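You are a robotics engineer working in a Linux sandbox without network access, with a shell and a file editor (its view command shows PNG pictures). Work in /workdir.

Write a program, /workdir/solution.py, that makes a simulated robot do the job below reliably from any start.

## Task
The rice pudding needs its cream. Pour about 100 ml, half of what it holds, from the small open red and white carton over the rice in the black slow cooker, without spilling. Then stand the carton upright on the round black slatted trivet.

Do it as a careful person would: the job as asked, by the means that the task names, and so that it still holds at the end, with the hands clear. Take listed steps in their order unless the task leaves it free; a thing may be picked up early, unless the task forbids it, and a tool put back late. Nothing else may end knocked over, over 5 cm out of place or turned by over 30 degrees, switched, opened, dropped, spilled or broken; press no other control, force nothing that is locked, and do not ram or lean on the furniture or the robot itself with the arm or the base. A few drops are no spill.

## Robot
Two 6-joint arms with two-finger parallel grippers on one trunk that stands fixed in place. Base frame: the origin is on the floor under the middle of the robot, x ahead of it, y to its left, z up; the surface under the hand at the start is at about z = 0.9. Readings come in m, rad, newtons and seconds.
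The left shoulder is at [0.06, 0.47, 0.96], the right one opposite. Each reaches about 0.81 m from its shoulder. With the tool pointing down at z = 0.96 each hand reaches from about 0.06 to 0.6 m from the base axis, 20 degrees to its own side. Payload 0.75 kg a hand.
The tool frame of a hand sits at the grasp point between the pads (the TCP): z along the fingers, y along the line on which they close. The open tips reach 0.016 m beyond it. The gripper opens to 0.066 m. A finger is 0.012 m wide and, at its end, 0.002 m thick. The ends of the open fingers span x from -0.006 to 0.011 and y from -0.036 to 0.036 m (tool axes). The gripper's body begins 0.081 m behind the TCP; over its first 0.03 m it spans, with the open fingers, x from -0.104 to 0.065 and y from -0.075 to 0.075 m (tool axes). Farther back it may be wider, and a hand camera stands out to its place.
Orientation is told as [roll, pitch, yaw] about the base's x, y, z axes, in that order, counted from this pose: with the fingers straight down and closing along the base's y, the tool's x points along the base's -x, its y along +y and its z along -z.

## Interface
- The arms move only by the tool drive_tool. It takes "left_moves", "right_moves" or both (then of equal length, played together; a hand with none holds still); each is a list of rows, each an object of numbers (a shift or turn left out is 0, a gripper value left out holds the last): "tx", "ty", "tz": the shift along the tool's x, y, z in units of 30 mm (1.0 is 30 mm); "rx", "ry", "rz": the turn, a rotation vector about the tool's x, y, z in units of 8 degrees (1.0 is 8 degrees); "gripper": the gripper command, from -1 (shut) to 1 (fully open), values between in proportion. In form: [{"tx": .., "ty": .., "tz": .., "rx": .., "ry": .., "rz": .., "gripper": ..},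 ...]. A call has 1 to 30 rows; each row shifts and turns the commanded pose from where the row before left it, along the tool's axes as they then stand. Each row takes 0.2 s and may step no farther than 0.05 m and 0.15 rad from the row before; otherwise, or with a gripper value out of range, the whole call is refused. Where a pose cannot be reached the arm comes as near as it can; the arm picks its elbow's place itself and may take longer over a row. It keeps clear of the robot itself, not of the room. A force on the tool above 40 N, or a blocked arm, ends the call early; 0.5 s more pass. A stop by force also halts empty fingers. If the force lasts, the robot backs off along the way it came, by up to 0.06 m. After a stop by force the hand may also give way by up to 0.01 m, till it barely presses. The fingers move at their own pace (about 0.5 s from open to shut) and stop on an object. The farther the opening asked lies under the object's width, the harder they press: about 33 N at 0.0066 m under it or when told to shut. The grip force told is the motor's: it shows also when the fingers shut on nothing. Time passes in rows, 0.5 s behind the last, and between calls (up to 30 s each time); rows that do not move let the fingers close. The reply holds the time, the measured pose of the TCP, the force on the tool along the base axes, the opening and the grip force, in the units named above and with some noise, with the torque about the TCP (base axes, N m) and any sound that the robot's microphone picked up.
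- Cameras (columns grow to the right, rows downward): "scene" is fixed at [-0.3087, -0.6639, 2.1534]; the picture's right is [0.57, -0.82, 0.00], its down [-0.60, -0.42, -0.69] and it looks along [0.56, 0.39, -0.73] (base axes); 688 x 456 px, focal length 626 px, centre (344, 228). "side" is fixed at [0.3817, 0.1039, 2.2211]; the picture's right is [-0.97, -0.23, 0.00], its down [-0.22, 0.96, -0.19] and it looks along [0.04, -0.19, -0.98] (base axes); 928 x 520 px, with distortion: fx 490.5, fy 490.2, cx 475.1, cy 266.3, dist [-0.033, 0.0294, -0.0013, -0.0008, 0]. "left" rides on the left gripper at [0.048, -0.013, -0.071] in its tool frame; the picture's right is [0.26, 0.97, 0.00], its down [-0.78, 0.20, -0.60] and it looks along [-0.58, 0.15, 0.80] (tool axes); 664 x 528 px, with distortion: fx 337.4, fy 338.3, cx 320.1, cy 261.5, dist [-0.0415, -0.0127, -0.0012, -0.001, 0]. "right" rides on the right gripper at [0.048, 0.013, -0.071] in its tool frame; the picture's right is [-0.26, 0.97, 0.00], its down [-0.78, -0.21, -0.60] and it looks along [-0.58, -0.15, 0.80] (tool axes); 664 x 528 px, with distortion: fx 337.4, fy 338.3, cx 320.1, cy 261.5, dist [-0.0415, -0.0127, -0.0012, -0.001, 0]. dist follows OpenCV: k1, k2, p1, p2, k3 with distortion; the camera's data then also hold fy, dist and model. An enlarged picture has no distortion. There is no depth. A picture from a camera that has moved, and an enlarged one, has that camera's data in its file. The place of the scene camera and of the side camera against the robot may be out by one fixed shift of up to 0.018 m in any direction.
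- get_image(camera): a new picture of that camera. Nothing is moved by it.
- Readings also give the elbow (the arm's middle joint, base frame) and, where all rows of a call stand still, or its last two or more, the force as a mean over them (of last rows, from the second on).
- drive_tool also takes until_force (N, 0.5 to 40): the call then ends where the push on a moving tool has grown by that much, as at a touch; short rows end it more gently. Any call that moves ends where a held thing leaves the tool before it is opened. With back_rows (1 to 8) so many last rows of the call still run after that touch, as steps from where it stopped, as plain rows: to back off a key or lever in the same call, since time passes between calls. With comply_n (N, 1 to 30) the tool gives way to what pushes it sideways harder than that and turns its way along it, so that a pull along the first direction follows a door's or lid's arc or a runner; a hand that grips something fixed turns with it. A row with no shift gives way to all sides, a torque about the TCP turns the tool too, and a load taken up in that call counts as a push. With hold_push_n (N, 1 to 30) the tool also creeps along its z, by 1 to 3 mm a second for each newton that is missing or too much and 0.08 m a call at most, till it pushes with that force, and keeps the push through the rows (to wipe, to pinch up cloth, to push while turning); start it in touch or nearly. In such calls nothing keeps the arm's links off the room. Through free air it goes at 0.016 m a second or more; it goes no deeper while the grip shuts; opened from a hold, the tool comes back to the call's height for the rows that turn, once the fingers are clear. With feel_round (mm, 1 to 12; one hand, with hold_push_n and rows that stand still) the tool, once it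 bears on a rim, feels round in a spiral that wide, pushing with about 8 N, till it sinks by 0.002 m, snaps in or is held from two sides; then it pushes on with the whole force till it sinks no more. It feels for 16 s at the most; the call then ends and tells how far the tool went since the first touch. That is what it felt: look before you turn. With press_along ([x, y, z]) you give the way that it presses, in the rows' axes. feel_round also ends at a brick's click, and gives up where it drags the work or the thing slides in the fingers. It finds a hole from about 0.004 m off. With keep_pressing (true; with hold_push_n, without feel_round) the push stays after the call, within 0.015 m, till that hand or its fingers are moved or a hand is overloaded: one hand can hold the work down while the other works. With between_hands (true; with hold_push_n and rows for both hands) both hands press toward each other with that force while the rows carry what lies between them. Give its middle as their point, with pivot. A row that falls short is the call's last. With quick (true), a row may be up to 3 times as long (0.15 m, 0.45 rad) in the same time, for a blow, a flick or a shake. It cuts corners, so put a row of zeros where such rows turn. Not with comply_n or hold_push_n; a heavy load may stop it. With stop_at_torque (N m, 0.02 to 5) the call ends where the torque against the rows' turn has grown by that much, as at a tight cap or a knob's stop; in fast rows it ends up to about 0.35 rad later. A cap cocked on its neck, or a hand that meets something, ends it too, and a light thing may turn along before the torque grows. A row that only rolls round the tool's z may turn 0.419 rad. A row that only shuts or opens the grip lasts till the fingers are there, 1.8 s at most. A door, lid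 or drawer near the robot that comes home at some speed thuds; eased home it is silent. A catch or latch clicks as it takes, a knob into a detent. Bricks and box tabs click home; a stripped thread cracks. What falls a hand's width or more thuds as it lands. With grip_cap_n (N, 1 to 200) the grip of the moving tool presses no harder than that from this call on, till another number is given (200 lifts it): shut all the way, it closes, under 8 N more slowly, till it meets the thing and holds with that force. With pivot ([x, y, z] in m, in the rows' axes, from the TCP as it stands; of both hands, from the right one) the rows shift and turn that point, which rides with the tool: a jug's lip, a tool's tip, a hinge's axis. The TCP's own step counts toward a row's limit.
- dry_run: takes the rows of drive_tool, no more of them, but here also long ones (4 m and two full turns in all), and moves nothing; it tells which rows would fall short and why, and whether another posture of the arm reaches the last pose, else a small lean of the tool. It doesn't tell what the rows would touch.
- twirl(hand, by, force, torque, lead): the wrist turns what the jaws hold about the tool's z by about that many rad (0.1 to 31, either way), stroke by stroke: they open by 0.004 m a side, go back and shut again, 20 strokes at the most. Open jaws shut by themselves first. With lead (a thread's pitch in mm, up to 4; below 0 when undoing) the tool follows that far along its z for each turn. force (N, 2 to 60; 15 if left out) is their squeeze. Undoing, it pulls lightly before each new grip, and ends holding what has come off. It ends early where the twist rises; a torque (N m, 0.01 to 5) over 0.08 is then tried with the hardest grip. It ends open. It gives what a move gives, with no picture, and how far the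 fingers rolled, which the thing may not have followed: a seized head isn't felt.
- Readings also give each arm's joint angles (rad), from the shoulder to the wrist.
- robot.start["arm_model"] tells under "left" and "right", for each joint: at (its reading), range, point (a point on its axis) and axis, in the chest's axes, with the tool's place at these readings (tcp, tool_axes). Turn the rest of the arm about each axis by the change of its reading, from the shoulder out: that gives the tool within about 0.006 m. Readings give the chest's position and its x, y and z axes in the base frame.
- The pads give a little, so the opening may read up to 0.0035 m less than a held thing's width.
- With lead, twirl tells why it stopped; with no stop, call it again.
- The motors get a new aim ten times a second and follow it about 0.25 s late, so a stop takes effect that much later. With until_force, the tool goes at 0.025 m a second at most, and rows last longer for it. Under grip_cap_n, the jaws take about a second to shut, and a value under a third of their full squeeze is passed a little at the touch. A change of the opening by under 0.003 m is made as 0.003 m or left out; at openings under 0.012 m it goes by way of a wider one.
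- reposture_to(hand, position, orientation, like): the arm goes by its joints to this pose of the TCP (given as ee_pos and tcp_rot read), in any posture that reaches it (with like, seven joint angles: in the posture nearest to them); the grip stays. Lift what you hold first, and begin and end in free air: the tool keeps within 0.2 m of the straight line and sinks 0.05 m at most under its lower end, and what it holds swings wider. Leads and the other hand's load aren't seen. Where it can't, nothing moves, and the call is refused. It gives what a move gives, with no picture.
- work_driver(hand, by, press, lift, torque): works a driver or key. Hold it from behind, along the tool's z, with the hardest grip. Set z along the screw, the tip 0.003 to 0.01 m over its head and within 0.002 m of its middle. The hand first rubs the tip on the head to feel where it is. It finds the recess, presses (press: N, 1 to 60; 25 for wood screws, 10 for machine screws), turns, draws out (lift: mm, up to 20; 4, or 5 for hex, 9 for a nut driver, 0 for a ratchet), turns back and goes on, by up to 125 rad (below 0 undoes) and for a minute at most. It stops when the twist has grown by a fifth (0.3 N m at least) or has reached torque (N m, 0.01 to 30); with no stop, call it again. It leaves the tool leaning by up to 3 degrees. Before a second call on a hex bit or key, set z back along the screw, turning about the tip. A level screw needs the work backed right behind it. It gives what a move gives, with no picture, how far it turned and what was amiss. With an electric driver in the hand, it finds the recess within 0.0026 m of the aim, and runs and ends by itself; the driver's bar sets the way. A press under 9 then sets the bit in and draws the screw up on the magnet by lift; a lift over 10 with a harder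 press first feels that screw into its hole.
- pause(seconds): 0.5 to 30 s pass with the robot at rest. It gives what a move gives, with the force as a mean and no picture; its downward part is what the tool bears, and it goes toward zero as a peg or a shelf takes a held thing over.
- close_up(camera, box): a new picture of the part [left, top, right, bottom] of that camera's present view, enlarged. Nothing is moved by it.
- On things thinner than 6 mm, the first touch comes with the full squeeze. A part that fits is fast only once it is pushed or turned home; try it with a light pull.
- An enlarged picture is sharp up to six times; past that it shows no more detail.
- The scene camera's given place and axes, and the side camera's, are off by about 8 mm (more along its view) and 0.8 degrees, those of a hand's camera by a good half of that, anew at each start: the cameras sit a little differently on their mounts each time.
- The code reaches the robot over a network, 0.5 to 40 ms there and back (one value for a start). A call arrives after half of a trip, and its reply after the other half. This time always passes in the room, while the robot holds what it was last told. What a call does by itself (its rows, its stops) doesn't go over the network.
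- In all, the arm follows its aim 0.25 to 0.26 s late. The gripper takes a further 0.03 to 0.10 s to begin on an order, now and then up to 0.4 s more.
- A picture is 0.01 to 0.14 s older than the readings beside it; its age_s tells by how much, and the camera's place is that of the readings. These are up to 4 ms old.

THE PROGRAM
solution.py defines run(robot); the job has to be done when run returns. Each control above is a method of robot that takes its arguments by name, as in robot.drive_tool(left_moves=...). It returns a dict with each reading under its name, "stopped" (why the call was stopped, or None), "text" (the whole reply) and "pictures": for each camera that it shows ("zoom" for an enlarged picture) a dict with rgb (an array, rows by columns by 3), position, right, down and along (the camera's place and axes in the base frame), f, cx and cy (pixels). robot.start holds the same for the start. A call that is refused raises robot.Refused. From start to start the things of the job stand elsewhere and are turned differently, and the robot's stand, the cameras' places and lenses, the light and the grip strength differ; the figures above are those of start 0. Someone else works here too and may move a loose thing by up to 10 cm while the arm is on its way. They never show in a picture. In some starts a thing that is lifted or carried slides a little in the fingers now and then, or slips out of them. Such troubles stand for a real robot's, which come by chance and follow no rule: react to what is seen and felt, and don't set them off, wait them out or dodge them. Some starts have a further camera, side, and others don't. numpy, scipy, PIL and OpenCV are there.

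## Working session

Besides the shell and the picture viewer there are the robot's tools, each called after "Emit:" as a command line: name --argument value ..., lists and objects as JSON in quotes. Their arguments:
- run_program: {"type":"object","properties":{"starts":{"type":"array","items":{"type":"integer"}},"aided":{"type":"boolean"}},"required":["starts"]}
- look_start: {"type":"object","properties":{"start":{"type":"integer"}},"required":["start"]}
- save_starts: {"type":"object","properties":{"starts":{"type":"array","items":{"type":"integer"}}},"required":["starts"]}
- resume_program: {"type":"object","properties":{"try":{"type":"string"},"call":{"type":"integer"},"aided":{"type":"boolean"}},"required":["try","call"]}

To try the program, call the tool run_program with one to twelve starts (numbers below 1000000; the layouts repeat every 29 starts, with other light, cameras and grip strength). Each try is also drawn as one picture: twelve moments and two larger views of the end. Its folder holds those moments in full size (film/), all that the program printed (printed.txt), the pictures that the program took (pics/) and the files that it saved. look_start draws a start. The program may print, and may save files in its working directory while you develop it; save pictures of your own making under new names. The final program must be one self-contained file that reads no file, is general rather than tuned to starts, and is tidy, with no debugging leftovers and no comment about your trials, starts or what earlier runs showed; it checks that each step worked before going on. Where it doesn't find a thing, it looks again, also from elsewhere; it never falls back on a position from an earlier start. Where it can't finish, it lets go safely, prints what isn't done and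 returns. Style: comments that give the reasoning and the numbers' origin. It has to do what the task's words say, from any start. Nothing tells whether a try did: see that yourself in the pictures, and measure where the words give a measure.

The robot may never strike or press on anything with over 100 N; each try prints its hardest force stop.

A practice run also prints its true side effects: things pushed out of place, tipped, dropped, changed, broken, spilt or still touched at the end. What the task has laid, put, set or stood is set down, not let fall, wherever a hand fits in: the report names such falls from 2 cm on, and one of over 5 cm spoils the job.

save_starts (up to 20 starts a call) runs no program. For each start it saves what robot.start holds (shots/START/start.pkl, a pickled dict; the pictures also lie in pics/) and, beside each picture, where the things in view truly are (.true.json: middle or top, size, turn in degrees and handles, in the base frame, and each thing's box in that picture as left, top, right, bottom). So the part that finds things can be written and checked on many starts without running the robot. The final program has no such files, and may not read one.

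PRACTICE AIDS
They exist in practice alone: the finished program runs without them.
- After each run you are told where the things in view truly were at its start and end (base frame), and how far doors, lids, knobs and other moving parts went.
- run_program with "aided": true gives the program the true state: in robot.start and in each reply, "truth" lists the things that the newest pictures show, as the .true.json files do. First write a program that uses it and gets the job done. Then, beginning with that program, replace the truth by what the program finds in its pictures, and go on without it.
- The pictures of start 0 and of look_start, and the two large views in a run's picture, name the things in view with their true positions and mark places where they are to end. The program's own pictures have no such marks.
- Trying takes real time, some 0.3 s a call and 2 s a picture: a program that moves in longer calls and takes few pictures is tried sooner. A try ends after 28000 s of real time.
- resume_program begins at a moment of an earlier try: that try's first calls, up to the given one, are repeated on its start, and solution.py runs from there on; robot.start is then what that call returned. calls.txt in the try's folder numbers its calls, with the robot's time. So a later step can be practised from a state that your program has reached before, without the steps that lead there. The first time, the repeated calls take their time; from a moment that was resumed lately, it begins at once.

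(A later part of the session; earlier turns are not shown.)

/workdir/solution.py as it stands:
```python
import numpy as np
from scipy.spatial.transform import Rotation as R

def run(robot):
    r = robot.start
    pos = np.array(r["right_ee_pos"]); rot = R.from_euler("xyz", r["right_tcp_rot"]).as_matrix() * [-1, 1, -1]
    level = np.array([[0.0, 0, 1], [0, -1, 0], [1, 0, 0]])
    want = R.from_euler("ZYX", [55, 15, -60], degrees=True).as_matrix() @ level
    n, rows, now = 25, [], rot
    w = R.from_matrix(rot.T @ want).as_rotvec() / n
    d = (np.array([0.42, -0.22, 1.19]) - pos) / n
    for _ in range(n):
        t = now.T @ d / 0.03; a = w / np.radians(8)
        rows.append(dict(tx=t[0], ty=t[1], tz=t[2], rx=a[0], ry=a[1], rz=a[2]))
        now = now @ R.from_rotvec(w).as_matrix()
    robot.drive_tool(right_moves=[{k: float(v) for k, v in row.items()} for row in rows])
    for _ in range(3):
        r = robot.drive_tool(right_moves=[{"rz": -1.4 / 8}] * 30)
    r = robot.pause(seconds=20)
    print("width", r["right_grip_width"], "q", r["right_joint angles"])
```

Emit:
resume_program --try "022_start2009" --call 85

```text
start 2009: the program ran to its end; ended at 169 s after 5 calls; force stops 0; side effects: cream carton tipped; spilled 87 ml or g; cream carton is still touched; something was spilt; picture: runs/024_start2009/film.png
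truly, at the start (base frame, m): heavy cream carton middle [0.39, -0.05, 0.966], turned -90.0 degrees; stoneware crock middle [0.75, -0.35, 1.008], turned -90.0 degrees; trivet middle [0.353, 0.205, 0.909], turned -81.0 degrees; lid middle [0.33, -0.25, 0.905], turned -90.0 degrees; stoneware jug middle [0.62, -0.556, 0.993], turned 94.0 degrees; measuring cup middle [0.62, 0.54, 0.926], turned -15.0 degrees; slow cooker dial middle [0.603, -0.35, 0.943], turned to 0.0 degrees (shut 0.0, open 180.0); cinnamon sugar jar middle [0.594, -0.23, 0.981], turned -90.0 degrees; spoon middle [0.61, 0.42, 0.909], turned 10.0 degrees; top drawer middle [0.495, 0.475, 0.778], slid to 0.0 (shut 0.0, open 0.465)
truly, at the end (base frame, m): heavy cream carton middle [0.427, -0.197, 1.23], turned -129.0 degrees; stoneware crock middle [0.75, -0.35, 1.008], turned -90.0 degrees; trivet middle [0.353, 0.205, 0.909], turned -81.0 degrees; cinnamon sugar jar middle [0.594, -0.23, 0.981], turned -90.0 degrees; lid middle [0.33, -0.25, 0.905], turned -90.0 degrees; wooden spoon middle [0.703, -0.29, 1.042], turned -5.0 degrees; salt shaker middle [0.566, -0.094, 0.935], turned -90.0 degrees; slow cooker dial middle [0.603, -0.35, 0.943], turned to 0.0 degrees (shut 0.0, open 180.0); mesh strainer middle [0.57, 0.059, 1.018], turned -38.0 degrees; measuring cup middle [0.62, 0.54, 0.926], turned -15.0 degrees; mixing bowl middle [0.611, 0.026, 0.974], turned -90.0 degrees; spoon middle [0.61, 0.42, 0.909], turned 10.0 degrees; top drawer middle [0.495, 0.475, 0.778], slid to 0.0 (shut 0.0, open 0.465); cork stopper middle [0.747, -0.061, 0.974], turned -60.0 degrees; slow cooker middle [0.749, -0.35, 0.983], turned -90.0 degrees; stoneware jug middle [0.62, -0.556, 0.993], turned 94.0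 degrees
truly, parts that move: slow cooker dial turns from 0 (shut) to 180 (open) degrees: 0 at the start, 0 to 0 on the way, 0 at the end; top drawer slides from 0 (shut) to 465 (open) mm: 0 at the start, 0 to 0 on the way, 0 at the end; clear jar wire bail turns from 0 (shut) to 104 (open) degrees: 104 at the start, 104 to 104 on the way, 104 at the end
width 0.0536 q [0.37, -0.328, 0.0, 1.955, 1.189, 0.614, -1.405]
```

Emit:
resume_program --try "022_start2003" --call 81

```text
start 2003: the program ran to its end; ended at 168 s after 5 calls; force stops 0; side effects: cream carton tipped; spilled 98 ml or g; cream carton is still touched; something was spilt; picture: runs/025_start2003/film.png
truly, at the start (base frame, m): heavy cream carton middle [0.39, -0.15, 0.966], turned -90.0 degrees; stoneware crock middle [0.75, -0.45, 1.008], turned -90.0 degrees; trivet middle [0.353, 0.181, 0.909], turned 74.0 degrees; lid middle [0.33, -0.35, 0.905], turned -90.0 degrees; slow cooker dial middle [0.603, -0.45, 0.943], turned to 0.0 degrees (shut 0.0, open 180.0); measuring cup middle [0.62, 0.44, 0.926], turned -15.0 degrees; cinnamon sugar jar middle [0.594, -0.33, 0.981], turned -90.0 degrees; stoneware jug middle [0.62, -0.656, 0.993], turned 94.0 degrees; sponge middle [0.6, 0.61, 0.916]; wooden spoon middle [0.702, -0.39, 1.042], turned -5.0 degrees; top drawer middle [0.495, 0.375, 0.778], slid to 0.0 (shut 0.0, open 0.465); spoon middle [0.61, 0.32, 0.909], turned 10.0 degrees; salt shaker middle [0.566, -0.194, 0.935], turned -90.0 degrees
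truly, at the end (base frame, m): heavy cream carton middle [0.417, -0.195, 1.21], turned -129.0 degrees; stoneware crock middle [0.75, -0.45, 1.008], turned -90.0 degrees; trivet middle [0.353, 0.181, 0.909], turned 74.0 degrees; mesh strainer middle [0.57, -0.041, 1.018], turned -38.0 degrees; salt shaker middle [0.566, -0.194, 0.935], turned -90.0 degrees; cinnamon sugar jar middle [0.594, -0.33, 0.981], turned -90.0 degrees; lid middle [0.33, -0.35, 0.905], turned -90.0 degrees; mixing bowl middle [0.611, -0.074, 0.974], turned -90.0 degrees; wooden spoon middle [0.703, -0.39, 1.042], turned -5.0 degrees; measuring cup middle [0.62, 0.44, 0.926], turned -15.0 degrees; slow cooker dial middle [0.603, -0.45, 0.943], turned to 0.0 degrees (shut 0.0, open 180.0); cork stopper middle [0.747, -0.161, 0.974], turned -60.0 degrees; sponge middle [0.6, 0.61, 0.916]; spice jar middle [0.747, -0.161, 0.937], turned -60.0 degrees; top drawer middle [0.495, 0.375, 0.778], slid to 0.0 (shut 0.0, open 0.465); spoon middle [0.61, 0.32, 0.909], turned 10.0 degrees
truly, parts that move: slow cooker dial turns from 0 (shut) to 180 (open) degrees: 0 at the start, 0 to 0 on the way, 0 at the end; top drawer slides from 0 (shut) to 465 (open) mm: 0 at the start, 0 to 0 on the way, 0 at the end; clear jar wire bail turns from 0 (shut) to 104 (open) degrees: 104 at the start, 104 to 104 on the way, 104 at the end
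width 0.0538 q [0.374, -0.321, 0.0, 1.951, 1.194, 0.609, -1.414]
```

Emit:
resume_program --try "022_start2010" --call 85

```text
start 2010: the program ran to its end; ended at 170 s after 5 calls; force stops 0; side effects: cream carton tipped; spilled 83 ml or g; cream carton is still touched; something was spilt; picture: runs/026_start2010/film.png
truly, at the start (base frame, m): heavy cream carton middle [0.39, 0.0, 0.966], turned -90.0 degrees; stoneware crock middle [0.75, -0.3, 1.008], turned -90.0 degrees; trivet middle [0.341, 0.255, 0.909], turned -104.0 degrees; stoneware jug middle [0.62, -0.506, 0.993], turned 94.0 degrees; lid middle [0.33, -0.2, 0.905], turned -90.0 degrees; measuring cup middle [0.62, 0.59, 0.926], turned -15.0 degrees; slow cooker dial middle [0.603, -0.3, 0.943], turned to 0.0 degrees (shut 0.0, open 180.0); spoon middle [0.61, 0.47, 0.909], turned 10.0 degrees; top drawer middle [0.495, 0.525, 0.778], slid to 0.0 (shut 0.0, open 0.465)
truly, at the end (base frame, m): heavy cream carton middle [0.416, -0.199, 1.214], turned -129.0 degrees; stoneware crock middle [0.75, -0.3, 1.008], turned -90.0 degrees; trivet middle [0.341, 0.255, 0.909], turned -104.0 degrees; cinnamon sugar jar middle [0.594, -0.18, 0.981], turned -90.0 degrees; lid middle [0.33, -0.2, 0.905], turned -90.0 degrees; wooden spoon middle [0.703, -0.24, 1.042], turned -5.0 degrees; slow cooker dial middle [0.603, -0.3, 0.943], turned to 0.0 degrees (shut 0.0, open 180.0); salt shaker middle [0.566, -0.044, 0.935], turned -90.0 degrees; measuring cup middle [0.62, 0.59, 0.926], turned -15.0 degrees; mesh strainer middle [0.57, 0.109, 1.018], turned -38.0 degrees; stoneware jug middle [0.62, -0.506, 0.993], turned 94.0 degrees; mixing bowl middle [0.611, 0.076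, 0.974], turned -90.0 degrees; slow cooker middle [0.749, -0.3, 0.983], turned -90.0 degrees; spoon middle [0.61, 0.47, 0.909], turned 10.0 degrees; top drawer middle [0.495, 0.525, 0.778], slid to 0.0 (shut 0.0, open 0.465); cork stopper middle [0.747, -0.011, 0.974], turned -60.0 degrees
truly, parts that move: slow cooker dial turns from 0 (shut) to 180 (open) degrees: 0 at the start, 0 to 0 on the way, 0 at the end; top drawer slides from 0 (shut) to 465 (open) mm: 0 at the start, 0 to 0 on the way, 0 at the end; clear jar wire bail turns from 0 (shut) to 104 (open) degrees: 104 at the start, 104 to 104 on the way, 104 at the end
width 0.0538 q [0.368, -0.33, 0.0, 1.958, 1.204, 0.609, -1.417]
```

Emit:
resume_program --try "022_start2008" --call 81

```text
start 2008: the program ran to its end; ended at 169 s after 5 calls; force stops 0; side effects: cream carton tipped; spilled 96 ml or g; cream carton is still touched; something was spilt; picture: runs/027_start2008/film.png
truly, at the start (base frame, m): heavy cream carton middle [0.39, -0.1, 0.966], turned -90.0 degrees; stoneware crock middle [0.75, -0.4, 1.008], turned -90.0 degrees; trivet middle [0.331, 0.192, 0.909], turned 84.0 degrees; lid middle [0.33, -0.3, 0.905], turned -90.0 degrees; measuring cup middle [0.62, 0.49, 0.926], turned -15.0 degrees; slow cooker dial middle [0.603, -0.4, 0.943], turned to 0.0 degrees (shut 0.0, open 180.0); stoneware jug middle [0.62, -0.606, 0.993], turned 94.0 degrees; cinnamon sugar jar middle [0.594, -0.28, 0.981], turned -90.0 degrees; sponge middle [0.6, 0.66, 0.916]; top drawer middle [0.495, 0.425, 0.778], slid to 0.0 (shut 0.0, open 0.465); spoon middle [0.61, 0.37, 0.909], turned 10.0 degrees; wooden spoon middle [0.702, -0.34, 1.042], turned -5.0 degrees
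truly, at the end (base frame, m): heavy cream carton middle [0.42, -0.195, 1.21], turned -128.0 degrees; stoneware crock middle [0.75, -0.4, 1.008], turned -90.0 degrees; trivet middle [0.331, 0.192, 0.909], turned 84.0 degrees; cinnamon sugar jar middle [0.594, -0.28, 0.981], turned -90.0 degrees; salt shaker middle [0.566, -0.144, 0.935], turned -90.0 degrees; lid middle [0.33, -0.3, 0.905], turned -90.0 degrees; mesh strainer middle [0.57, 0.009, 1.018], turned -38.0 degrees; wooden spoon middle [0.703, -0.34, 1.042], turned -5.0 degrees; mixing bowl middle [0.611, -0.024, 0.974], turned -90.0 degrees; slow cooker dial middle [0.603, -0.4, 0.943], turned to 0.0 degrees (shut 0.0, open 180.0); measuring cup middle [0.62, 0.49, 0.926], turned -15.0 degrees; cork stopper middle [0.747, -0.111, 0.974], turned -60.0 degrees; sponge middle [0.6, 0.66, 0.916]; top drawer middle [0.495, 0.425, 0.778], slid to 0.0 (shut 0.0, open 0.465); spice jar middle [0.747, -0.111, 0.937], turned -60.0 degrees; spoon middle [0.61, 0.37, 0.909], turned 10.0 degrees
truly, parts that move: slow cooker dial turns from 0 (shut) to 180 (open) degrees: 0 at the start, 0 to 0 on the way, 0 at the end; top drawer slides from 0 (shut) to 465 (open) mm: 0 at the start, 0 to 0 on the way, 0 at the end; clear jar wire bail turns from 0 (shut) to 104 (open) degrees: 104 at the start, 104 to 104 on the way, 104 at the end
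width 0.0538 q [0.372, -0.318, 0.0, 1.95, 1.199, 0.607, -1.421]
```

Emit:
resume_program --try "022_start2001" --call 83

```text
start 2001: the program ran to its end; ended at 167 s after 5 calls; force stops 0; side effects: cream carton tipped; spilled 93 ml or g; cream carton is still touched; something was spilt; picture: runs/028_start2001/film.png
truly, at the start (base frame, m): heavy cream carton middle [0.39, -0.05, 0.966], turned -90.0 degrees; stoneware crock middle [0.75, -0.35, 1.008], turned -90.0 degrees; trivet middle [0.356, 0.221, 0.909], turned 5.0 degrees; lid middle [0.33, -0.25, 0.905], turned -90.0 degrees; stoneware jug middle [0.62, -0.556, 0.993], turned 94.0 degrees; measuring cup middle [0.62, 0.54, 0.926], turned -15.0 degrees; slow cooker dial middle [0.603, -0.35, 0.943], turned to 0.0 degrees (shut 0.0, open 180.0); cinnamon sugar jar middle [0.594, -0.23, 0.981], turned -90.0 degrees; spoon middle [0.61, 0.42, 0.909], turned 10.0 degrees; top drawer middle [0.495, 0.475, 0.778], slid to 0.0 (shut 0.0, open 0.465)
truly, at the end (base frame, m): heavy cream carton middle [0.422, -0.203, 1.216], turned -127.0 degrees; stoneware crock middle [0.75, -0.35, 1.008], turned -90.0 degrees; trivet middle [0.356, 0.221, 0.909], turned 5.0 degrees; cinnamon sugar jar middle [0.594, -0.23, 0.981], turned -90.0 degrees; lid middle [0.33, -0.25, 0.905], turned -90.0 degrees; wooden spoon middle [0.703, -0.29, 1.042], turned -5.0 degrees; salt shaker middle [0.566, -0.094, 0.935], turned -90.0 degrees; slow cooker dial middle [0.603, -0.35, 0.943], turned to 0.0 degrees (shut 0.0, open 180.0); mesh strainer middle [0.57, 0.059, 1.018], turned -38.0 degrees; measuring cup middle [0.62, 0.54, 0.926], turned -15.0 degrees; mixing bowl middle [0.611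, 0.026, 0.974], turned -90.0 degrees; spoon middle [0.61, 0.42, 0.909], turned 10.0 degrees; top drawer middle [0.495, 0.475, 0.778], slid to 0.0 (shut 0.0, open 0.465); cork stopper middle [0.747, -0.061, 0.974], turned -60.0 degrees; slow cooker middle [0.749, -0.35, 0.983], turned -90.0 degrees; stoneware jug middle [0.62, -0.556, 0.993], turned 94.0 degrees
truly, parts that move: slow cooker dial turns from 0 (shut) to 180 (open) degrees: 0 at the start, 0 to 0 on the way, 0 at the end; top drawer slides from 0 (shut) to 465 (open) mm: 0 at the start, 0 to 0 on the way, 0 at the end; clear jar wire bail turns from 0 (shut) to 104 (open) degrees: 104 at the start, 104 to 104 on the way, 104 at the end
width 0.0537 q [0.37, -0.323, 0.0, 1.948, 1.201, 0.607, -1.415]
```

Emit:
resume_program --try "022_start2004" --call 83

```text
start 2004: the program ran to its end; ended at 167 s after 5 calls; force stops 0; side effects: cream carton tipped; spilled 97 ml or g; cream carton is still touched; something was spilt; picture: runs/029_start2004/film.png
truly, at the start (base frame, m): heavy cream carton middle [0.39, -0.05, 0.966], turned -90.0 degrees; stoneware crock middle [0.75, -0.35, 1.008], turned -90.0 degrees; trivet middle [0.363, 0.175, 0.909], turned 0.0 degrees; lid middle [0.33, -0.25, 0.905], turned -90.0 degrees; stoneware jug middle [0.62, -0.556, 0.993], turned 94.0 degrees; measuring cup middle [0.62, 0.54, 0.926], turned -15.0 degrees; slow cooker dial middle [0.603, -0.35, 0.943], turned to 0.0 degrees (shut 0.0, open 180.0); spoon middle [0.61, 0.42, 0.909], turned 10.0 degrees; top drawer middle [0.495, 0.475, 0.778], slid to 0.0 (shut 0.0, open 0.465); cinnamon sugar jar middle [0.594, -0.23, 0.981], turned -90.0 degrees
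truly, at the end (base frame, m): heavy cream carton middle [0.423, -0.194, 1.219], turned -129.0 degrees; stoneware crock middle [0.75, -0.35, 1.008], turned -90.0 degrees; trivet middle [0.363, 0.175, 0.909], turned 0.0 degrees; cinnamon sugar jar middle [0.594, -0.23, 0.981], turned -90.0 degrees; lid middle [0.33, -0.25, 0.905], turned -90.0 degrees; salt shaker middle [0.566, -0.094, 0.935], turned -90.0 degrees; wooden spoon middle [0.703, -0.29, 1.042], turned -5.0 degrees; slow cooker dial middle [0.603, -0.35, 0.943], turned to 0.0 degrees (shut 0.0, open 180.0); mesh strainer middle [0.57, 0.059, 1.018], turned -38.0 degrees; measuring cup middle [0.62, 0.54, 0.926], turned -15.0 degrees; mixing bowl middle [0.611, 0.026, 0.974], turned -90.0 degrees; spoon middle [0.61, 0.42, 0.909], turned 10.0 degrees; top drawer middle [0.495, 0.475, 0.778], slid to 0.0 (shut 0.0, open 0.465); cork stopper middle [0.747, -0.061, 0.974], turned -60.0 degrees; slow cooker middle [0.749, -0.35, 0.983], turned -90.0 degrees; stoneware jug middle [0.62, -0.556, 0.993], turned 94.0 degrees
truly, parts that move: slow cooker dial turns from 0 (shut) to 180 (open) degrees: 0 at the start, 0 to 0 on the way, 0 at the end; top drawer slides from 0 (shut) to 465 (open) mm: 0 at the start, 0 to 0 on the way, 0 at the end; clear jar wire bail turns from 0 (shut) to 104 (open) degrees: 104 at the start, 104 to 104 on the way, 104 at the end
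width 0.0535 q [0.37, -0.325, 0.0, 1.953, 1.203, 0.609, -1.424]
```

Emit:
resume_program --try "022_start2005" --call 82

```text
start 2005: the program ran to its end; ended at 166 s after 5 calls; force stops 0; side effects: cream carton tipped; spilled 96 ml or g; cream carton is still touched; something was spilt; picture: runs/030_start2005/film.png
truly, at the start (base frame, m): heavy cream carton middle [0.39, -0.05, 0.966], turned -90.0 degrees; stoneware crock middle [0.75, -0.35, 1.008], turned -90.0 degrees; trivet middle [0.382, 0.287, 0.909], turned -18.0 degrees; lid middle [0.33, -0.25, 0.905], turned -90.0 degrees; stoneware jug middle [0.62, -0.556, 0.993], turned 94.0 degrees; measuring cup middle [0.62, 0.54, 0.926], turned -15.0 degrees; slow cooker dial middle [0.603, -0.35, 0.943], turned to 0.0 degrees (shut 0.0, open 180.0); spoon middle [0.61, 0.42, 0.909], turned 10.0 degrees; cinnamon sugar jar middle [0.594, -0.23, 0.981], turned -90.0 degrees; top drawer middle [0.495, 0.475, 0.778], slid to 0.0 (shut 0.0, open 0.465)
truly, at the end (base frame, m): heavy cream carton middle [0.418, -0.193, 1.203], turned -127.0 degrees; stoneware crock middle [0.75, -0.35, 1.008], turned -90.0 degrees; trivet middle [0.382, 0.287, 0.909], turned -18.0 degrees; cinnamon sugar jar middle [0.594, -0.23, 0.981], turned -90.0 degrees; lid middle [0.33, -0.25, 0.905], turned -90.0 degrees; salt shaker middle [0.566, -0.094, 0.935], turned -90.0 degrees; wooden spoon middle [0.703, -0.29, 1.042], turned -5.0 degrees; slow cooker dial middle [0.603, -0.35, 0.943], turned to 0.0 degrees (shut 0.0, open 180.0); mesh strainer middle [0.57, 0.059, 1.018], turned -38.0 degrees; mixing bowl middle [0.611, 0.026, 0.974], turned -90.0 degrees; measuring cup middle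 [0.62, 0.54, 0.926], turned -15.0 degrees; cork stopper middle [0.747, -0.061, 0.974], turned -60.0 degrees; spoon middle [0.61, 0.42, 0.909], turned 10.0 degrees; top drawer middle [0.495, 0.475, 0.778], slid to 0.0 (shut 0.0, open 0.465); slow cooker middle [0.749, -0.35, 0.983], turned -90.0 degrees; spice jar middle [0.747, -0.061, 0.937], turned -60.0 degrees
truly, parts that move: slow cooker dial turns from 0 (shut) to 180 (open) degrees: 0 at the start, 0 to 0 on the way, 0 at the end; top drawer slides from 0 (shut) to 465 (open) mm: 0 at the start, 0 to 0 on the way, 0 at the end; clear jar wire bail turns from 0 (shut) to 104 (open) degrees: 104 at the start, 104 to 104 on the way, 104 at the end; gingerbread paper tag turns from 0 (shut) to 110 (open) degrees: -0 at the start, -0 to -0 on the way, -0 at the end
width 0.0537 q [0.37, -0.323, 0.0, 1.957, 1.197, 0.609, -1.414]
```

Emit:
resume_program --try "022_start2006" --call 83

```text
start 2006: the program ran to its end; ended at 168 s after 5 calls; force stops 0; side effects: cream carton tipped; spilled 97 ml or g; cream carton is still touched; something was spilt; picture: runs/031_start2006/film.png
truly, at the start (base frame, m): heavy cream carton middle [0.39, -0.05, 0.966], turned -90.0 degrees; stoneware crock middle [0.75, -0.35, 1.008], turned -90.0 degrees; trivet middle [0.352, 0.137, 0.909], turned -164.0 degrees; lid middle [0.33, -0.25, 0.905], turned -90.0 degrees; stoneware jug middle [0.62, -0.556, 0.993], turned 94.0 degrees; measuring cup middle [0.62, 0.54, 0.926], turned -15.0 degrees; slow cooker dial middle [0.603, -0.35, 0.943], turned to 0.0 degrees (shut 0.0, open 180.0); spoon middle [0.61, 0.42, 0.909], turned 10.0 degrees; cinnamon sugar jar middle [0.594, -0.23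, 0.981], turned -90.0 degrees; top drawer middle [0.495, 0.475, 0.778], slid to 0.0 (shut 0.0, open 0.465)
truly, at the end (base frame, m): heavy cream carton middle [0.421, -0.199, 1.213], turned -125.0 degrees; stoneware crock middle [0.75, -0.35, 1.008], turned -90.0 degrees; trivet middle [0.352, 0.137, 0.909], turned -164.0 degrees; cinnamon sugar jar middle [0.594, -0.23, 0.981], turned -90.0 degrees; lid middle [0.33, -0.25, 0.905], turned -90.0 degrees; salt shaker middle [0.566, -0.094, 0.935], turned -90.0 degrees; wooden spoon middle [0.703, -0.29, 1.042], turned -5.0 degrees; slow cooker dial middle [0.603, -0.35, 0.943], turned to 0.0 degrees (shut 0.0, open 180.0); mesh strainer middle [0.57, 0.059, 1.018], turned -38.0 degrees; mixing bowl middle [0.611, 0.026, 0.974], turned -90.0 degrees; measuring cup middle [0.62, 0.54, 0.926], turned -15.0 degrees; spoon middle [0.61, 0.42, 0.909], turned 10.0 degrees; cork stopper middle [0.747, -0.061, 0.974], turned -60.0 degrees; top drawer middle [0.495, 0.475, 0.778], slid to 0.0 (shut 0.0, open 0.465); slow cooker middle [0.749, -0.35, 0.983], turned -90.0 degrees
truly, parts that move: slow cooker dial turns from 0 (shut) to 180 (open) degrees: 0 at the start, 0 to 0 on the way, 0 at the end; top drawer slides from 0 (shut) to 465 (open) mm: 0 at the start, 0 to 0 on the way, 0 at the end; clear jar wire bail turns from 0 (shut) to 104 (open) degrees: 104 at the start, 104 to 104 on the way, 104 at the end
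width 0.0535 q [0.372, -0.326, 0.0, 1.955, 1.204, 0.611, -1.419]
```

Emit:
resume_program --try "022_start2007" --call 83

```text
start 2007: the program ran to its end; ended at 167 s after 5 calls; force stops 0; side effects: cream carton tipped; spilled 94 ml or g; cream carton is still touched; something was spilt; picture: runs/032_start2007/film.png
truly, at the start (base frame, m): heavy cream carton middle [0.39, -0.1, 0.966], turned -90.0 degrees; stoneware crock middle [0.75, -0.4, 1.008], turned -90.0 degrees; trivet middle [0.334, 0.098, 0.909], turned 170.0 degrees; lid middle [0.33, -0.3, 0.905], turned -90.0 degrees; measuring cup middle [0.62, 0.49, 0.926], turned -15.0 degrees; slow cooker dial middle [0.603, -0.4, 0.943], turned to 0.0 degrees (shut 0.0, open 180.0); stoneware jug middle [0.62, -0.606, 0.993], turned 94.0 degrees; cinnamon sugar jar middle [0.594, -0.28, 0.981], turned -90.0 degrees; top drawer middle [0.495, 0.425, 0.778], slid to 0.0 (shut 0.0, open 0.465); sponge middle [0.6, 0.66, 0.916]; spoon middle [0.61, 0.37, 0.909], turned 10.0 degrees; wooden spoon middle [0.702, -0.34, 1.042], turned -5.0 degrees
truly, at the end (base frame, m): heavy cream carton middle [0.421, -0.199, 1.213], turned -127.0 degrees; stoneware crock middle [0.75, -0.4, 1.008], turned -90.0 degrees; trivet middle [0.334, 0.098, 0.909], turned 170.0 degrees; cinnamon sugar jar middle [0.594, -0.28, 0.981], turned -90.0 degrees; lid middle [0.33, -0.3, 0.905], turned -90.0 degrees; salt shaker middle [0.566, -0.144, 0.935], turned -90.0 degrees; mesh strainer middle [0.57, 0.009, 1.018], turned -38.0 degrees; wooden spoon middle [0.703, -0.34, 1.042], turned -5.0 degrees; mixing bowl middle [0.611, -0.024, 0.974], turned -90.0 degrees; slow cooker dial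 middle [0.603, -0.4, 0.943], turned to 0.0 degrees (shut 0.0, open 180.0); measuring cup middle [0.62, 0.49, 0.926], turned -15.0 degrees; cork stopper middle [0.747, -0.111, 0.974], turned -60.0 degrees; top drawer middle [0.495, 0.425, 0.778], slid to 0.0 (shut 0.0, open 0.465); sponge middle [0.6, 0.66, 0.916]; spoon middle [0.61, 0.37, 0.909], turned 10.0 degrees; spice jar middle [0.747, -0.111, 0.937], turned -60.0 degrees
truly, parts that move: slow cooker dial turns from 0 (shut) to 180 (open) degrees: 0 at the start, 0 to 0 on the way, 0 at the end; top drawer slides from 0 (shut) to 465 (open) mm: 0 at the start, 0 to 0 on the way, 0 at the end; clear jar wire bail turns from 0 (shut) to 104 (open) degrees: 104 at the start, 104 to 104 on the way, 104 at the end
width 0.0538 q [0.374, -0.323, 0.0, 1.95, 1.197, 0.609, -1.415]
```

Emit:
resume_program --try "022_start2011" --call 83

```text
start 2011: the program ran to its end; ended at 169 s after 5 calls; force stops 0; side effects: cream carton tipped; spilled 95 ml or g; cream carton is still touched; something was spilt; picture: runs/033_start2011/film.png
truly, at the start (base frame, m): heavy cream carton middle [0.39, -0.05, 0.966], turned -90.0 degrees; stoneware crock middle [0.75, -0.35, 1.008], turned -90.0 degrees; trivet middle [0.339, 0.158, 0.909], turned 95.0 degrees; lid middle [0.33, -0.25, 0.905], turned -90.0 degrees; stoneware jug middle [0.62, -0.556, 0.993], turned 94.0 degrees; measuring cup middle [0.62, 0.54, 0.926], turned -15.0 degrees; slow cooker dial middle [0.603, -0.35, 0.943], turned to 0.0 degrees (shut 0.0, open 180.0); cinnamon sugar jar middle [0.594, -0.23, 0.981], turned -90.0 degrees; spoon middle [0.61, 0.42, 0.909], turned 10.0 degrees; top drawer middle [0.495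, 0.475, 0.778], slid to 0.0 (shut 0.0, open 0.465)
truly, at the end (base frame, m): heavy cream carton middle [0.424, -0.214, 1.22], turned -129.0 degrees; stoneware crock middle [0.75, -0.35, 1.008], turned -90.0 degrees; trivet middle [0.339, 0.158, 0.909], turned 95.0 degrees; cinnamon sugar jar middle [0.594, -0.23, 0.981], turned -90.0 degrees; lid middle [0.33, -0.25, 0.905], turned -90.0 degrees; wooden spoon middle [0.703, -0.29, 1.042], turned -5.0 degrees; salt shaker middle [0.566, -0.094, 0.935], turned -90.0 degrees; slow cooker dial middle [0.603, -0.35, 0.943], turned to 0.0 degrees (shut 0.0, open 180.0); mesh strainer middle [0.57, 0.059, 1.018], turned -38.0 degrees; measuring cup middle [0.62, 0.54, 0.926], turned -15.0 degrees; mixing bowl middle [0.611, 0.026, 0.974], turned -90.0 degrees; spoon middle [0.61, 0.42, 0.909], turned 10.0 degrees; top drawer middle [0.495, 0.475, 0.778], slid to 0.0 (shut 0.0, open 0.465); slow cooker middle [0.749, -0.35, 0.983], turned -90.0 degrees; cork stopper middle [0.747, -0.061, 0.974], turned -60.0 degrees; stoneware jug middle [0.62, -0.556, 0.993], turned 94.0 degrees
truly, parts that move: slow cooker dial turns from 0 (shut) to 180 (open) degrees: 0 at the start, 0 to 0 on the way, 0 at the end; top drawer slides from 0 (shut) to 465 (open) mm: 0 at the start, 0 to 0 on the way, 0 at the end; clear jar wire bail turns from 0 (shut) to 104 (open) degrees: 104 at the start, 104 to 104 on the way, 104 at the end
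width 0.0537 q [0.368, -0.323, 0.0, 1.955, 1.213, 0.613, -1.424]
```

Emit:
resume_program --try "022_start2012" --call 83

```text
start 2012: the program ran to its end; ended at 171 s after 5 calls; force stops 0; side effects: cream carton tipped; spilled 100 ml or g; cream carton is still touched; something was spilt; picture: runs/034_start2012/film.png
truly, at the start (base frame, m): heavy cream carton middle [0.39, 0.0, 0.966], turned -90.0 degrees; stoneware crock middle [0.75, -0.3, 1.008], turned -90.0 degrees; trivet middle [0.358, 0.282, 0.909], turned 169.0 degrees; stoneware jug middle [0.62, -0.506, 0.993], turned 94.0 degrees; lid middle [0.33, -0.2, 0.905], turned -90.0 degrees; measuring cup middle [0.62, 0.59, 0.926], turned -15.0 degrees; slow cooker dial middle [0.603, -0.3, 0.943], turned to 0.0 degrees (shut 0.0, open 180.0); spoon middle [0.61, 0.47, 0.909], turned 10.0 degrees; top drawer middle [0.495, 0.525, 0.778], slid to 0.0 (shut 0.0, open 0.465)
truly, at the end (base frame, m): heavy cream carton middle [0.42, -0.202, 1.22], turned -127.0 degrees; stoneware crock middle [0.75, -0.3, 1.008], turned -90.0 degrees; trivet middle [0.358, 0.282, 0.909], turned 169.0 degrees; cinnamon sugar jar middle [0.594, -0.18, 0.981], turned -90.0 degrees; lid middle [0.33, -0.2, 0.905], turned -90.0 degrees; wooden spoon middle [0.703, -0.24, 1.042], turned -5.0 degrees; slow cooker dial middle [0.603, -0.3, 0.943], turned to 0.0 degrees (shut 0.0, open 180.0); salt shaker middle [0.566, -0.044, 0.935], turned -90.0 degrees; measuring cup middle [0.62, 0.59, 0.926], turned -15.0 degrees; mesh strainer middle [0.57, 0.109, 1.018], turned -38.0 degrees; stoneware jug middle [0.62, -0.506, 0.993], turned 94.0 degrees; mixing bowl middle [0.611, 0.076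, 0.974], turned -90.0 degrees; slow cooker middle [0.749, -0.3, 0.983], turned -90.0 degrees; spoon middle [0.61, 0.47, 0.909], turned 10.0 degrees; top drawer middle [0.495, 0.525, 0.778], slid to 0.0 (shut 0.0, open 0.465)
truly, parts that move: slow cooker dial turns from 0 (shut) to 180 (open) degrees: 0 at the start, 0 to 0 on the way, 0 at the end; top drawer slides from 0 (shut) to 465 (open) mm: 0 at the start, 0 to 0 on the way, 0 at the end; clear jar wire bail turns from 0 (shut) to 104 (open) degrees: 104 at the start, 104 to 104 on the way, 104 at the end
width 0.0539 q [0.361, -0.328, 0.0, 1.953, 1.199, 0.627, -1.421]
```

```bash
cd /workdir/dev; sed -n 12,30p ../runs/022_start2010/calls.txt; cat > on22.py <<'EOF'
import glob, re, cv2, numpy as np
rows = []
for s, first_pause in ((2010, 75), (2009, 75), (2001, 73), (2012, 73)):
    d = f'/workdir/runs/022_start{s}'
    shots = {int(re.findall(r'(\d+)_right', f)[0]): f for f in glob.glob(d + '/pics/*_right.png')}
    keys = [k for k in sorted(shots) if k <= first_pause + 1]
    keys = keys[-19:-11]
    ims = []
    for k in keys:
        im = cv2.imread(shots[k])[0:300, 60:360]; im = cv2.resize(im, (200, 200), interpolation=cv2.INTER_AREA)
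        cv2.putText(im, f'{s} {k}', (4, 190), 0, .5, (0, 255, 255), 1); ims.append(im)
    rows.append(np.hstack(ims))
cv2.imwrite('/workdir/dev/m_onset22.png', np.vstack(rows))
EOF
python3 on22.py; ls ../runs/022_start2010/pics | grep right.png | tr '\n' ' '
```

```text
12 32.9 s get_image
13 37.4 s drive_tool
14 37.4 s get_image
15 43.0 s drive_tool
16 44.9 s drive_tool
17 45.0 s get_image
18 47.6 s drive_tool
19 47.6 s get_image
20 49.0 s drive_tool
21 49.1 s get_image
22 54.8 s drive_tool
23 54.8 s get_image
24 59.2 s drive_tool
25 59.3 s get_image
26 62.1 s drive_tool
27 66.5 s drive_tool
28 66.5 s get_image
29 67.9 s drive_tool
30 67.9 s get_image
000_right.png 004_right.png 006_right.png 009_right.png 012_right.png 014_right.png 017_right.png 021_right.png 023_right.png 026_right.png 029_right.png 031_right.png 035_right.png 038_right.png 040_right.png 042_right.png 044_right.png 047_right.png 049_right.png 051_right.png 053_right.png 056_right.png 058_right.png 060_right.png 062_right.png 065_right.png 067_right.png 069_right.png 071_right.png 074_right.png 076_right.png 078_right.png 080_right.png 083_right.png 085_right.png 087_right.png 090_right.png 093_right.png 097_right.png 103_right.png 106_right.png 108_right.png 110_right.png 112_right.png 118_right.png 139_right.png 143_right.png 156_right.png 
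```

View /workdir/dev/m_onset22.png

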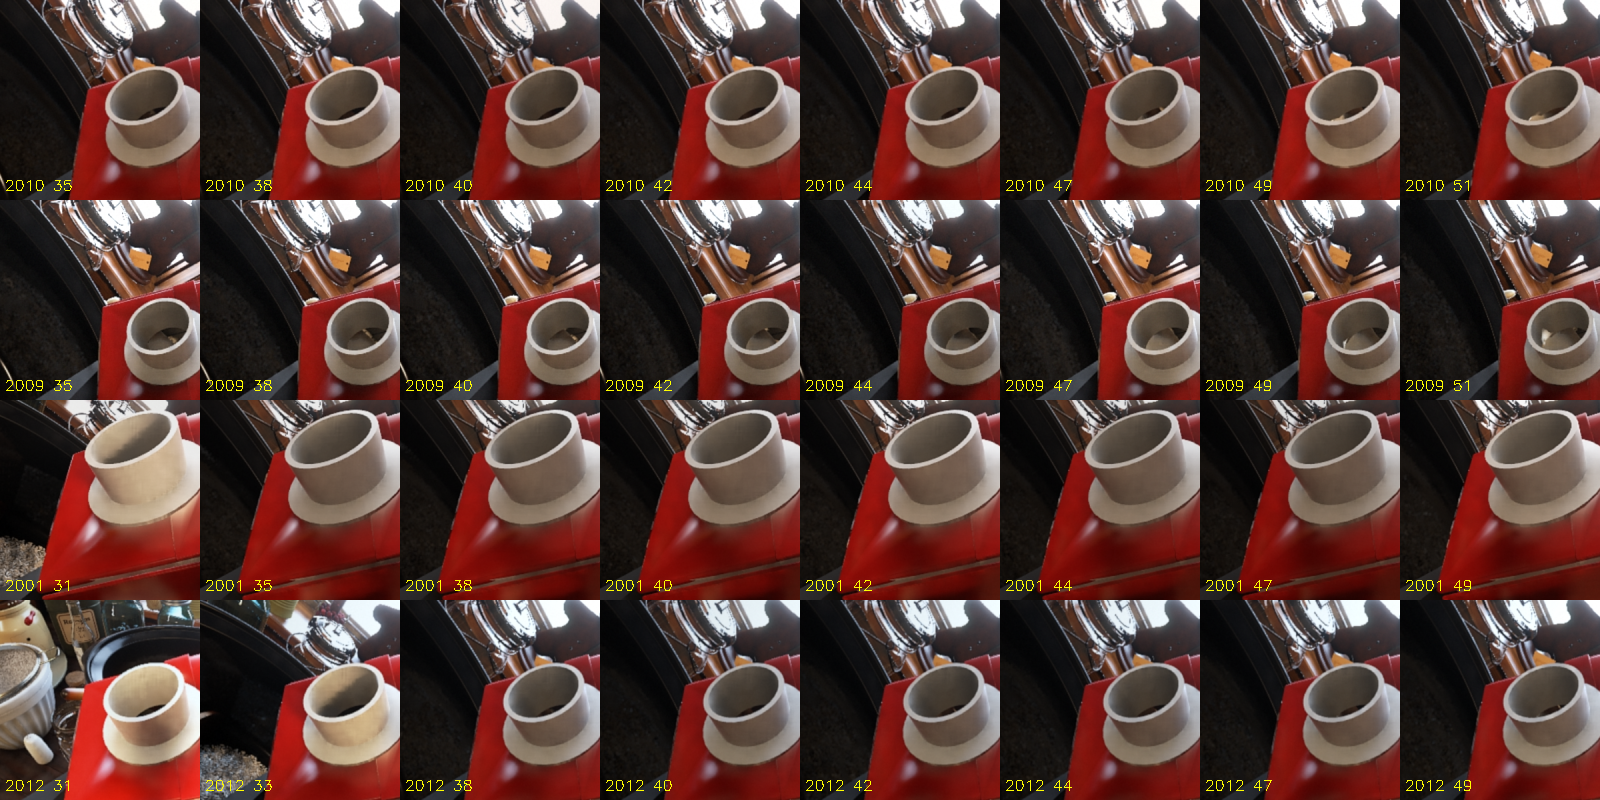

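```bash
cd /workdir/dev && cat > on22.py <<'EOF'
import glob, re, cv2, numpy as np
rows = []
for s in (2010, 2009, 2001, 2004):
    d = f'/workdir/runs/022_start{s}'
    shots = {int(re.findall(r'(\d+)_right', f)[0]): f for f in glob.glob(d + '/pics/*_right.png')}
    keys = [k for k in sorted(shots) if k >= 51][:8]
    ims = []
    for k in keys:
        im = cv2.imread(shots[k])[0:300, 40:340]; im = cv2.resize(im, (200, 200), interpolation=cv2.INTER_AREA)
        cv2.putText(im, f'{s} {k}', (4, 190), 0, .5, (0, 255, 255), 1); ims.append(im)
    rows.append(np.hstack(ims))
cv2.imwrite('/workdir/dev/m_onset22.png', np.vstack(rows))
EOF
python3 on22.py; sed -n 20,24p ../runs/022_start2009/calls.txt
```

```text
20 46.8 s drive_tool
21 46.9 s get_image
22 52.4 s drive_tool
23 52.4 s get_image
24 56.9 s drive_tool
```

View /workdir/dev/m_onset22.png

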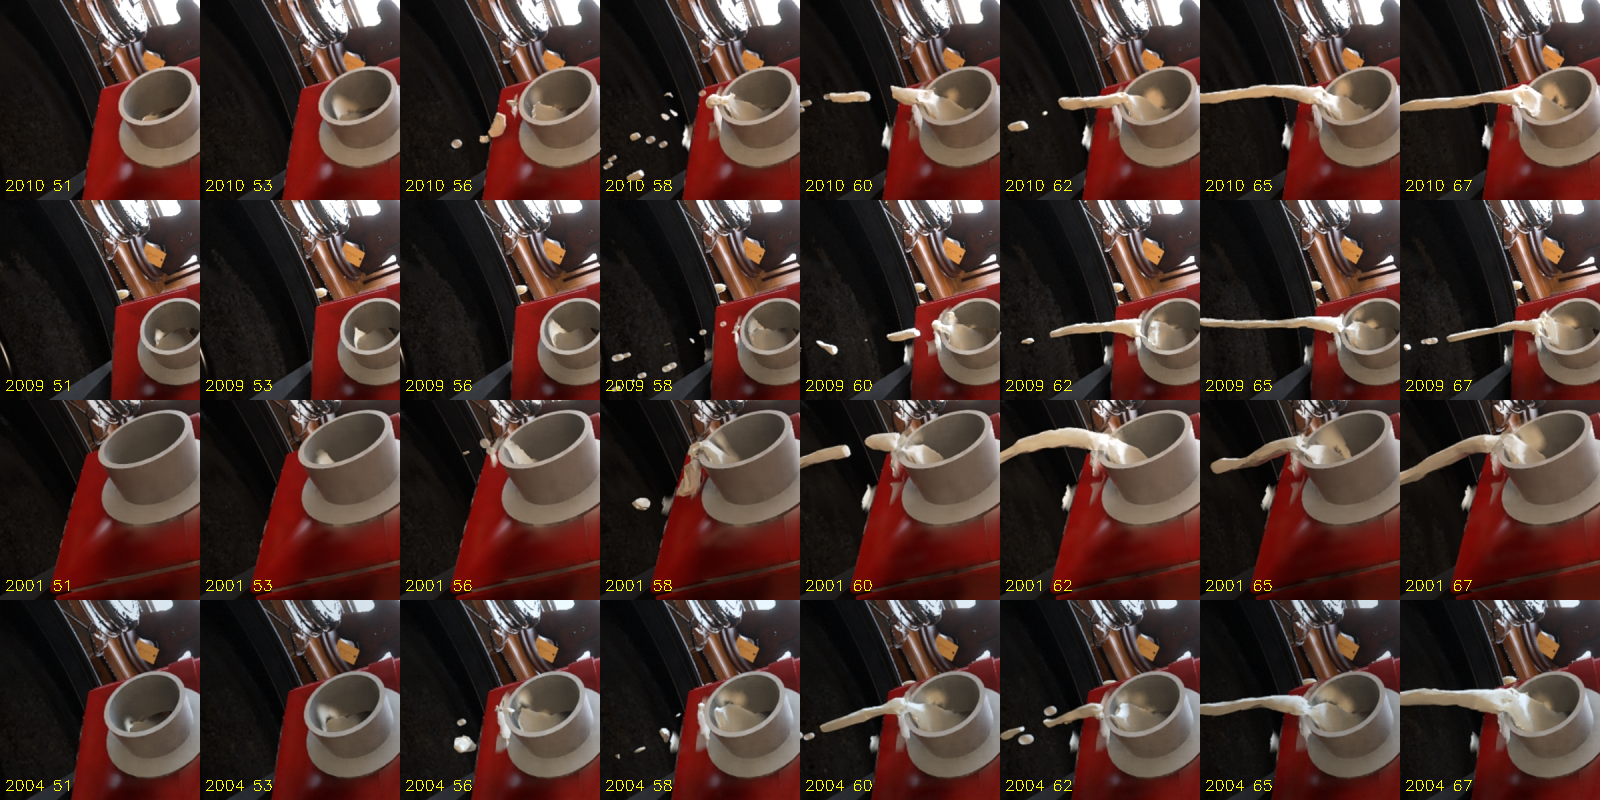

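Emit:
resume_program --try "022_start2010" --call 22

```text
start 2010: the program ran to its end; ended at 100 s after 5 calls; force stops 0; side effects: cream carton tipped; spilled 195 ml or g; cream carton is still touched; something was spilt; picture: runs/035_start2010/film.png
truly, at the start (base frame, m): heavy cream carton middle [0.39, 0.0, 0.966], turned -90.0 degrees; stoneware crock middle [0.75, -0.3, 1.008], turned -90.0 degrees; trivet middle [0.341, 0.255, 0.909], turned -104.0 degrees; stoneware jug middle [0.62, -0.506, 0.993], turned 94.0 degrees; lid middle [0.33, -0.2, 0.905], turned -90.0 degrees; measuring cup middle [0.62, 0.59, 0.926], turned -15.0 degrees; slow cooker dial middle [0.603, -0.3, 0.943], turned to 0.0 degrees (shut 0.0, open 180.0); spoon middle [0.61, 0.47, 0.909], turned 10.0 degrees; top drawer middle [0.495, 0.525, 0.778], slid to 0.0 (shut 0.0, open 0.465)
truly, at the end (base frame, m): heavy cream carton middle [0.422, -0.199, 1.217], turned -130.0 degrees; stoneware crock middle [0.75, -0.3, 1.008], turned -90.0 degrees; trivet middle [0.341, 0.255, 0.909], turned -104.0 degrees; cinnamon sugar jar middle [0.594, -0.18, 0.981], turned -90.0 degrees; lid middle [0.33, -0.2, 0.905], turned -90.0 degrees; wooden spoon middle [0.702, -0.24, 1.042], turned -5.0 degrees; slow cooker dial middle [0.603, -0.3, 0.943], turned to 0.0 degrees (shut 0.0, open 180.0); salt shaker middle [0.566, -0.044, 0.935], turned -90.0 degrees; mesh strainer middle [0.57, 0.109, 1.018], turned -38.0 degrees; measuring cup middle [0.62, 0.59, 0.926], turned -15.0 degrees; stoneware jug middle [0.62, -0.506, 0.993], turned 94.0 degrees; mixing bowl middle [0.611, 0.076, 0.974], turned -90.0 degrees; slow cooker middle [0.749, -0.3, 0.983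], turned -90.0 degrees; spoon middle [0.61, 0.47, 0.909], turned 10.0 degrees; top drawer middle [0.495, 0.525, 0.778], slid to 0.0 (shut 0.0, open 0.465); cork stopper middle [0.747, -0.011, 0.974], turned -60.0 degrees
truly, parts that move: slow cooker dial turns from 0 (shut) to 180 (open) degrees: 0 at the start, 0 to 0 on the way, 0 at the end; top drawer slides from 0 (shut) to 465 (open) mm: 0 at the start, 0 to 0 on the way, 0 at the end
width 0.0538 q [0.363, -0.314, 0.0, 1.939, 1.206, 0.613, -1.436]
```

Emit:
resume_program --try "022_start2009" --call 22

```text
start 2009: the program ran to its end; ended at 98 s after 5 calls; force stops 0; side effects: cream carton tipped; spilled 194 ml or g; cream carton is still touched; something was spilt; picture: runs/036_start2009/film.png
truly, at the start (base frame, m): heavy cream carton middle [0.39, -0.05, 0.966], turned -90.0 degrees; stoneware crock middle [0.75, -0.35, 1.008], turned -90.0 degrees; trivet middle [0.353, 0.205, 0.909], turned -81.0 degrees; lid middle [0.33, -0.25, 0.905], turned -90.0 degrees; stoneware jug middle [0.62, -0.556, 0.993], turned 94.0 degrees; measuring cup middle [0.62, 0.54, 0.926], turned -15.0 degrees; slow cooker dial middle [0.603, -0.35, 0.943], turned to 0.0 degrees (shut 0.0, open 180.0); cinnamon sugar jar middle [0.594, -0.23, 0.981], turned -90.0 degrees; spoon middle [0.61, 0.42, 0.909], turned 10.0 degrees; top drawer middle [0.495, 0.475, 0.778], slid to 0.0 (shut 0.0, open 0.465)
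truly, at the end (base frame, m): heavy cream carton middle [0.437, -0.205, 1.221], turned -129.0 degrees; stoneware crock middle [0.75, -0.35, 1.008], turned -90.0 degrees; trivet middle [0.353, 0.205, 0.909], turned -81.0 degrees; cinnamon sugar jar middle [0.594, -0.23, 0.981], turned -90.0 degrees; lid middle [0.33, -0.25, 0.905], turned -90.0 degrees; wooden spoon middle [0.702, -0.29, 1.042], turned -5.0 degrees; salt shaker middle [0.566, -0.094, 0.935], turned -90.0 degrees; slow cooker dial middle [0.603, -0.35, 0.943], turned to 0.0 degrees (shut 0.0, open 180.0); mesh strainer middle [0.57, 0.059, 1.018], turned -38.0 degrees; mixing bowl middle [0.611, 0.026, 0.974], turned -90.0 degrees; measuring cup middle [0.62, 0.54, 0.926], turned -15.0 degrees; cork stopper middle [0.747, -0.061, 0.974], turned -60.0 degrees; slow cooker middle [0.749, -0.35, 0.983], turned -90.0 degrees; spoon middle [0.61, 0.42, 0.909], turned 10.0 degrees; top drawer middle [0.495, 0.475, 0.778], slid to 0.0 (shut 0.0, open 0.465); stoneware jug middle [0.62, -0.556, 0.993], turned 94.0 degrees
truly, parts that move: slow cooker dial turns from 0 (shut) to 180 (open) degrees: 0 at the start, 0 to 0 on the way, 0 at the end; top drawer slides from 0 (shut) to 465 (open) mm: 0 at the start, 0 to 0 on the way, 0 at the end
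width 0.0536 q [0.351, -0.291, 0.0, 1.937, 1.215, 0.62, -1.44]
```

```bash
cd /workdir/dev && cp final_v4.py ../solution.py && md5sum ../solution.py
```

```text
e64264cf0e3ecd4a2c58e25787670eb2  ../solution.py
```

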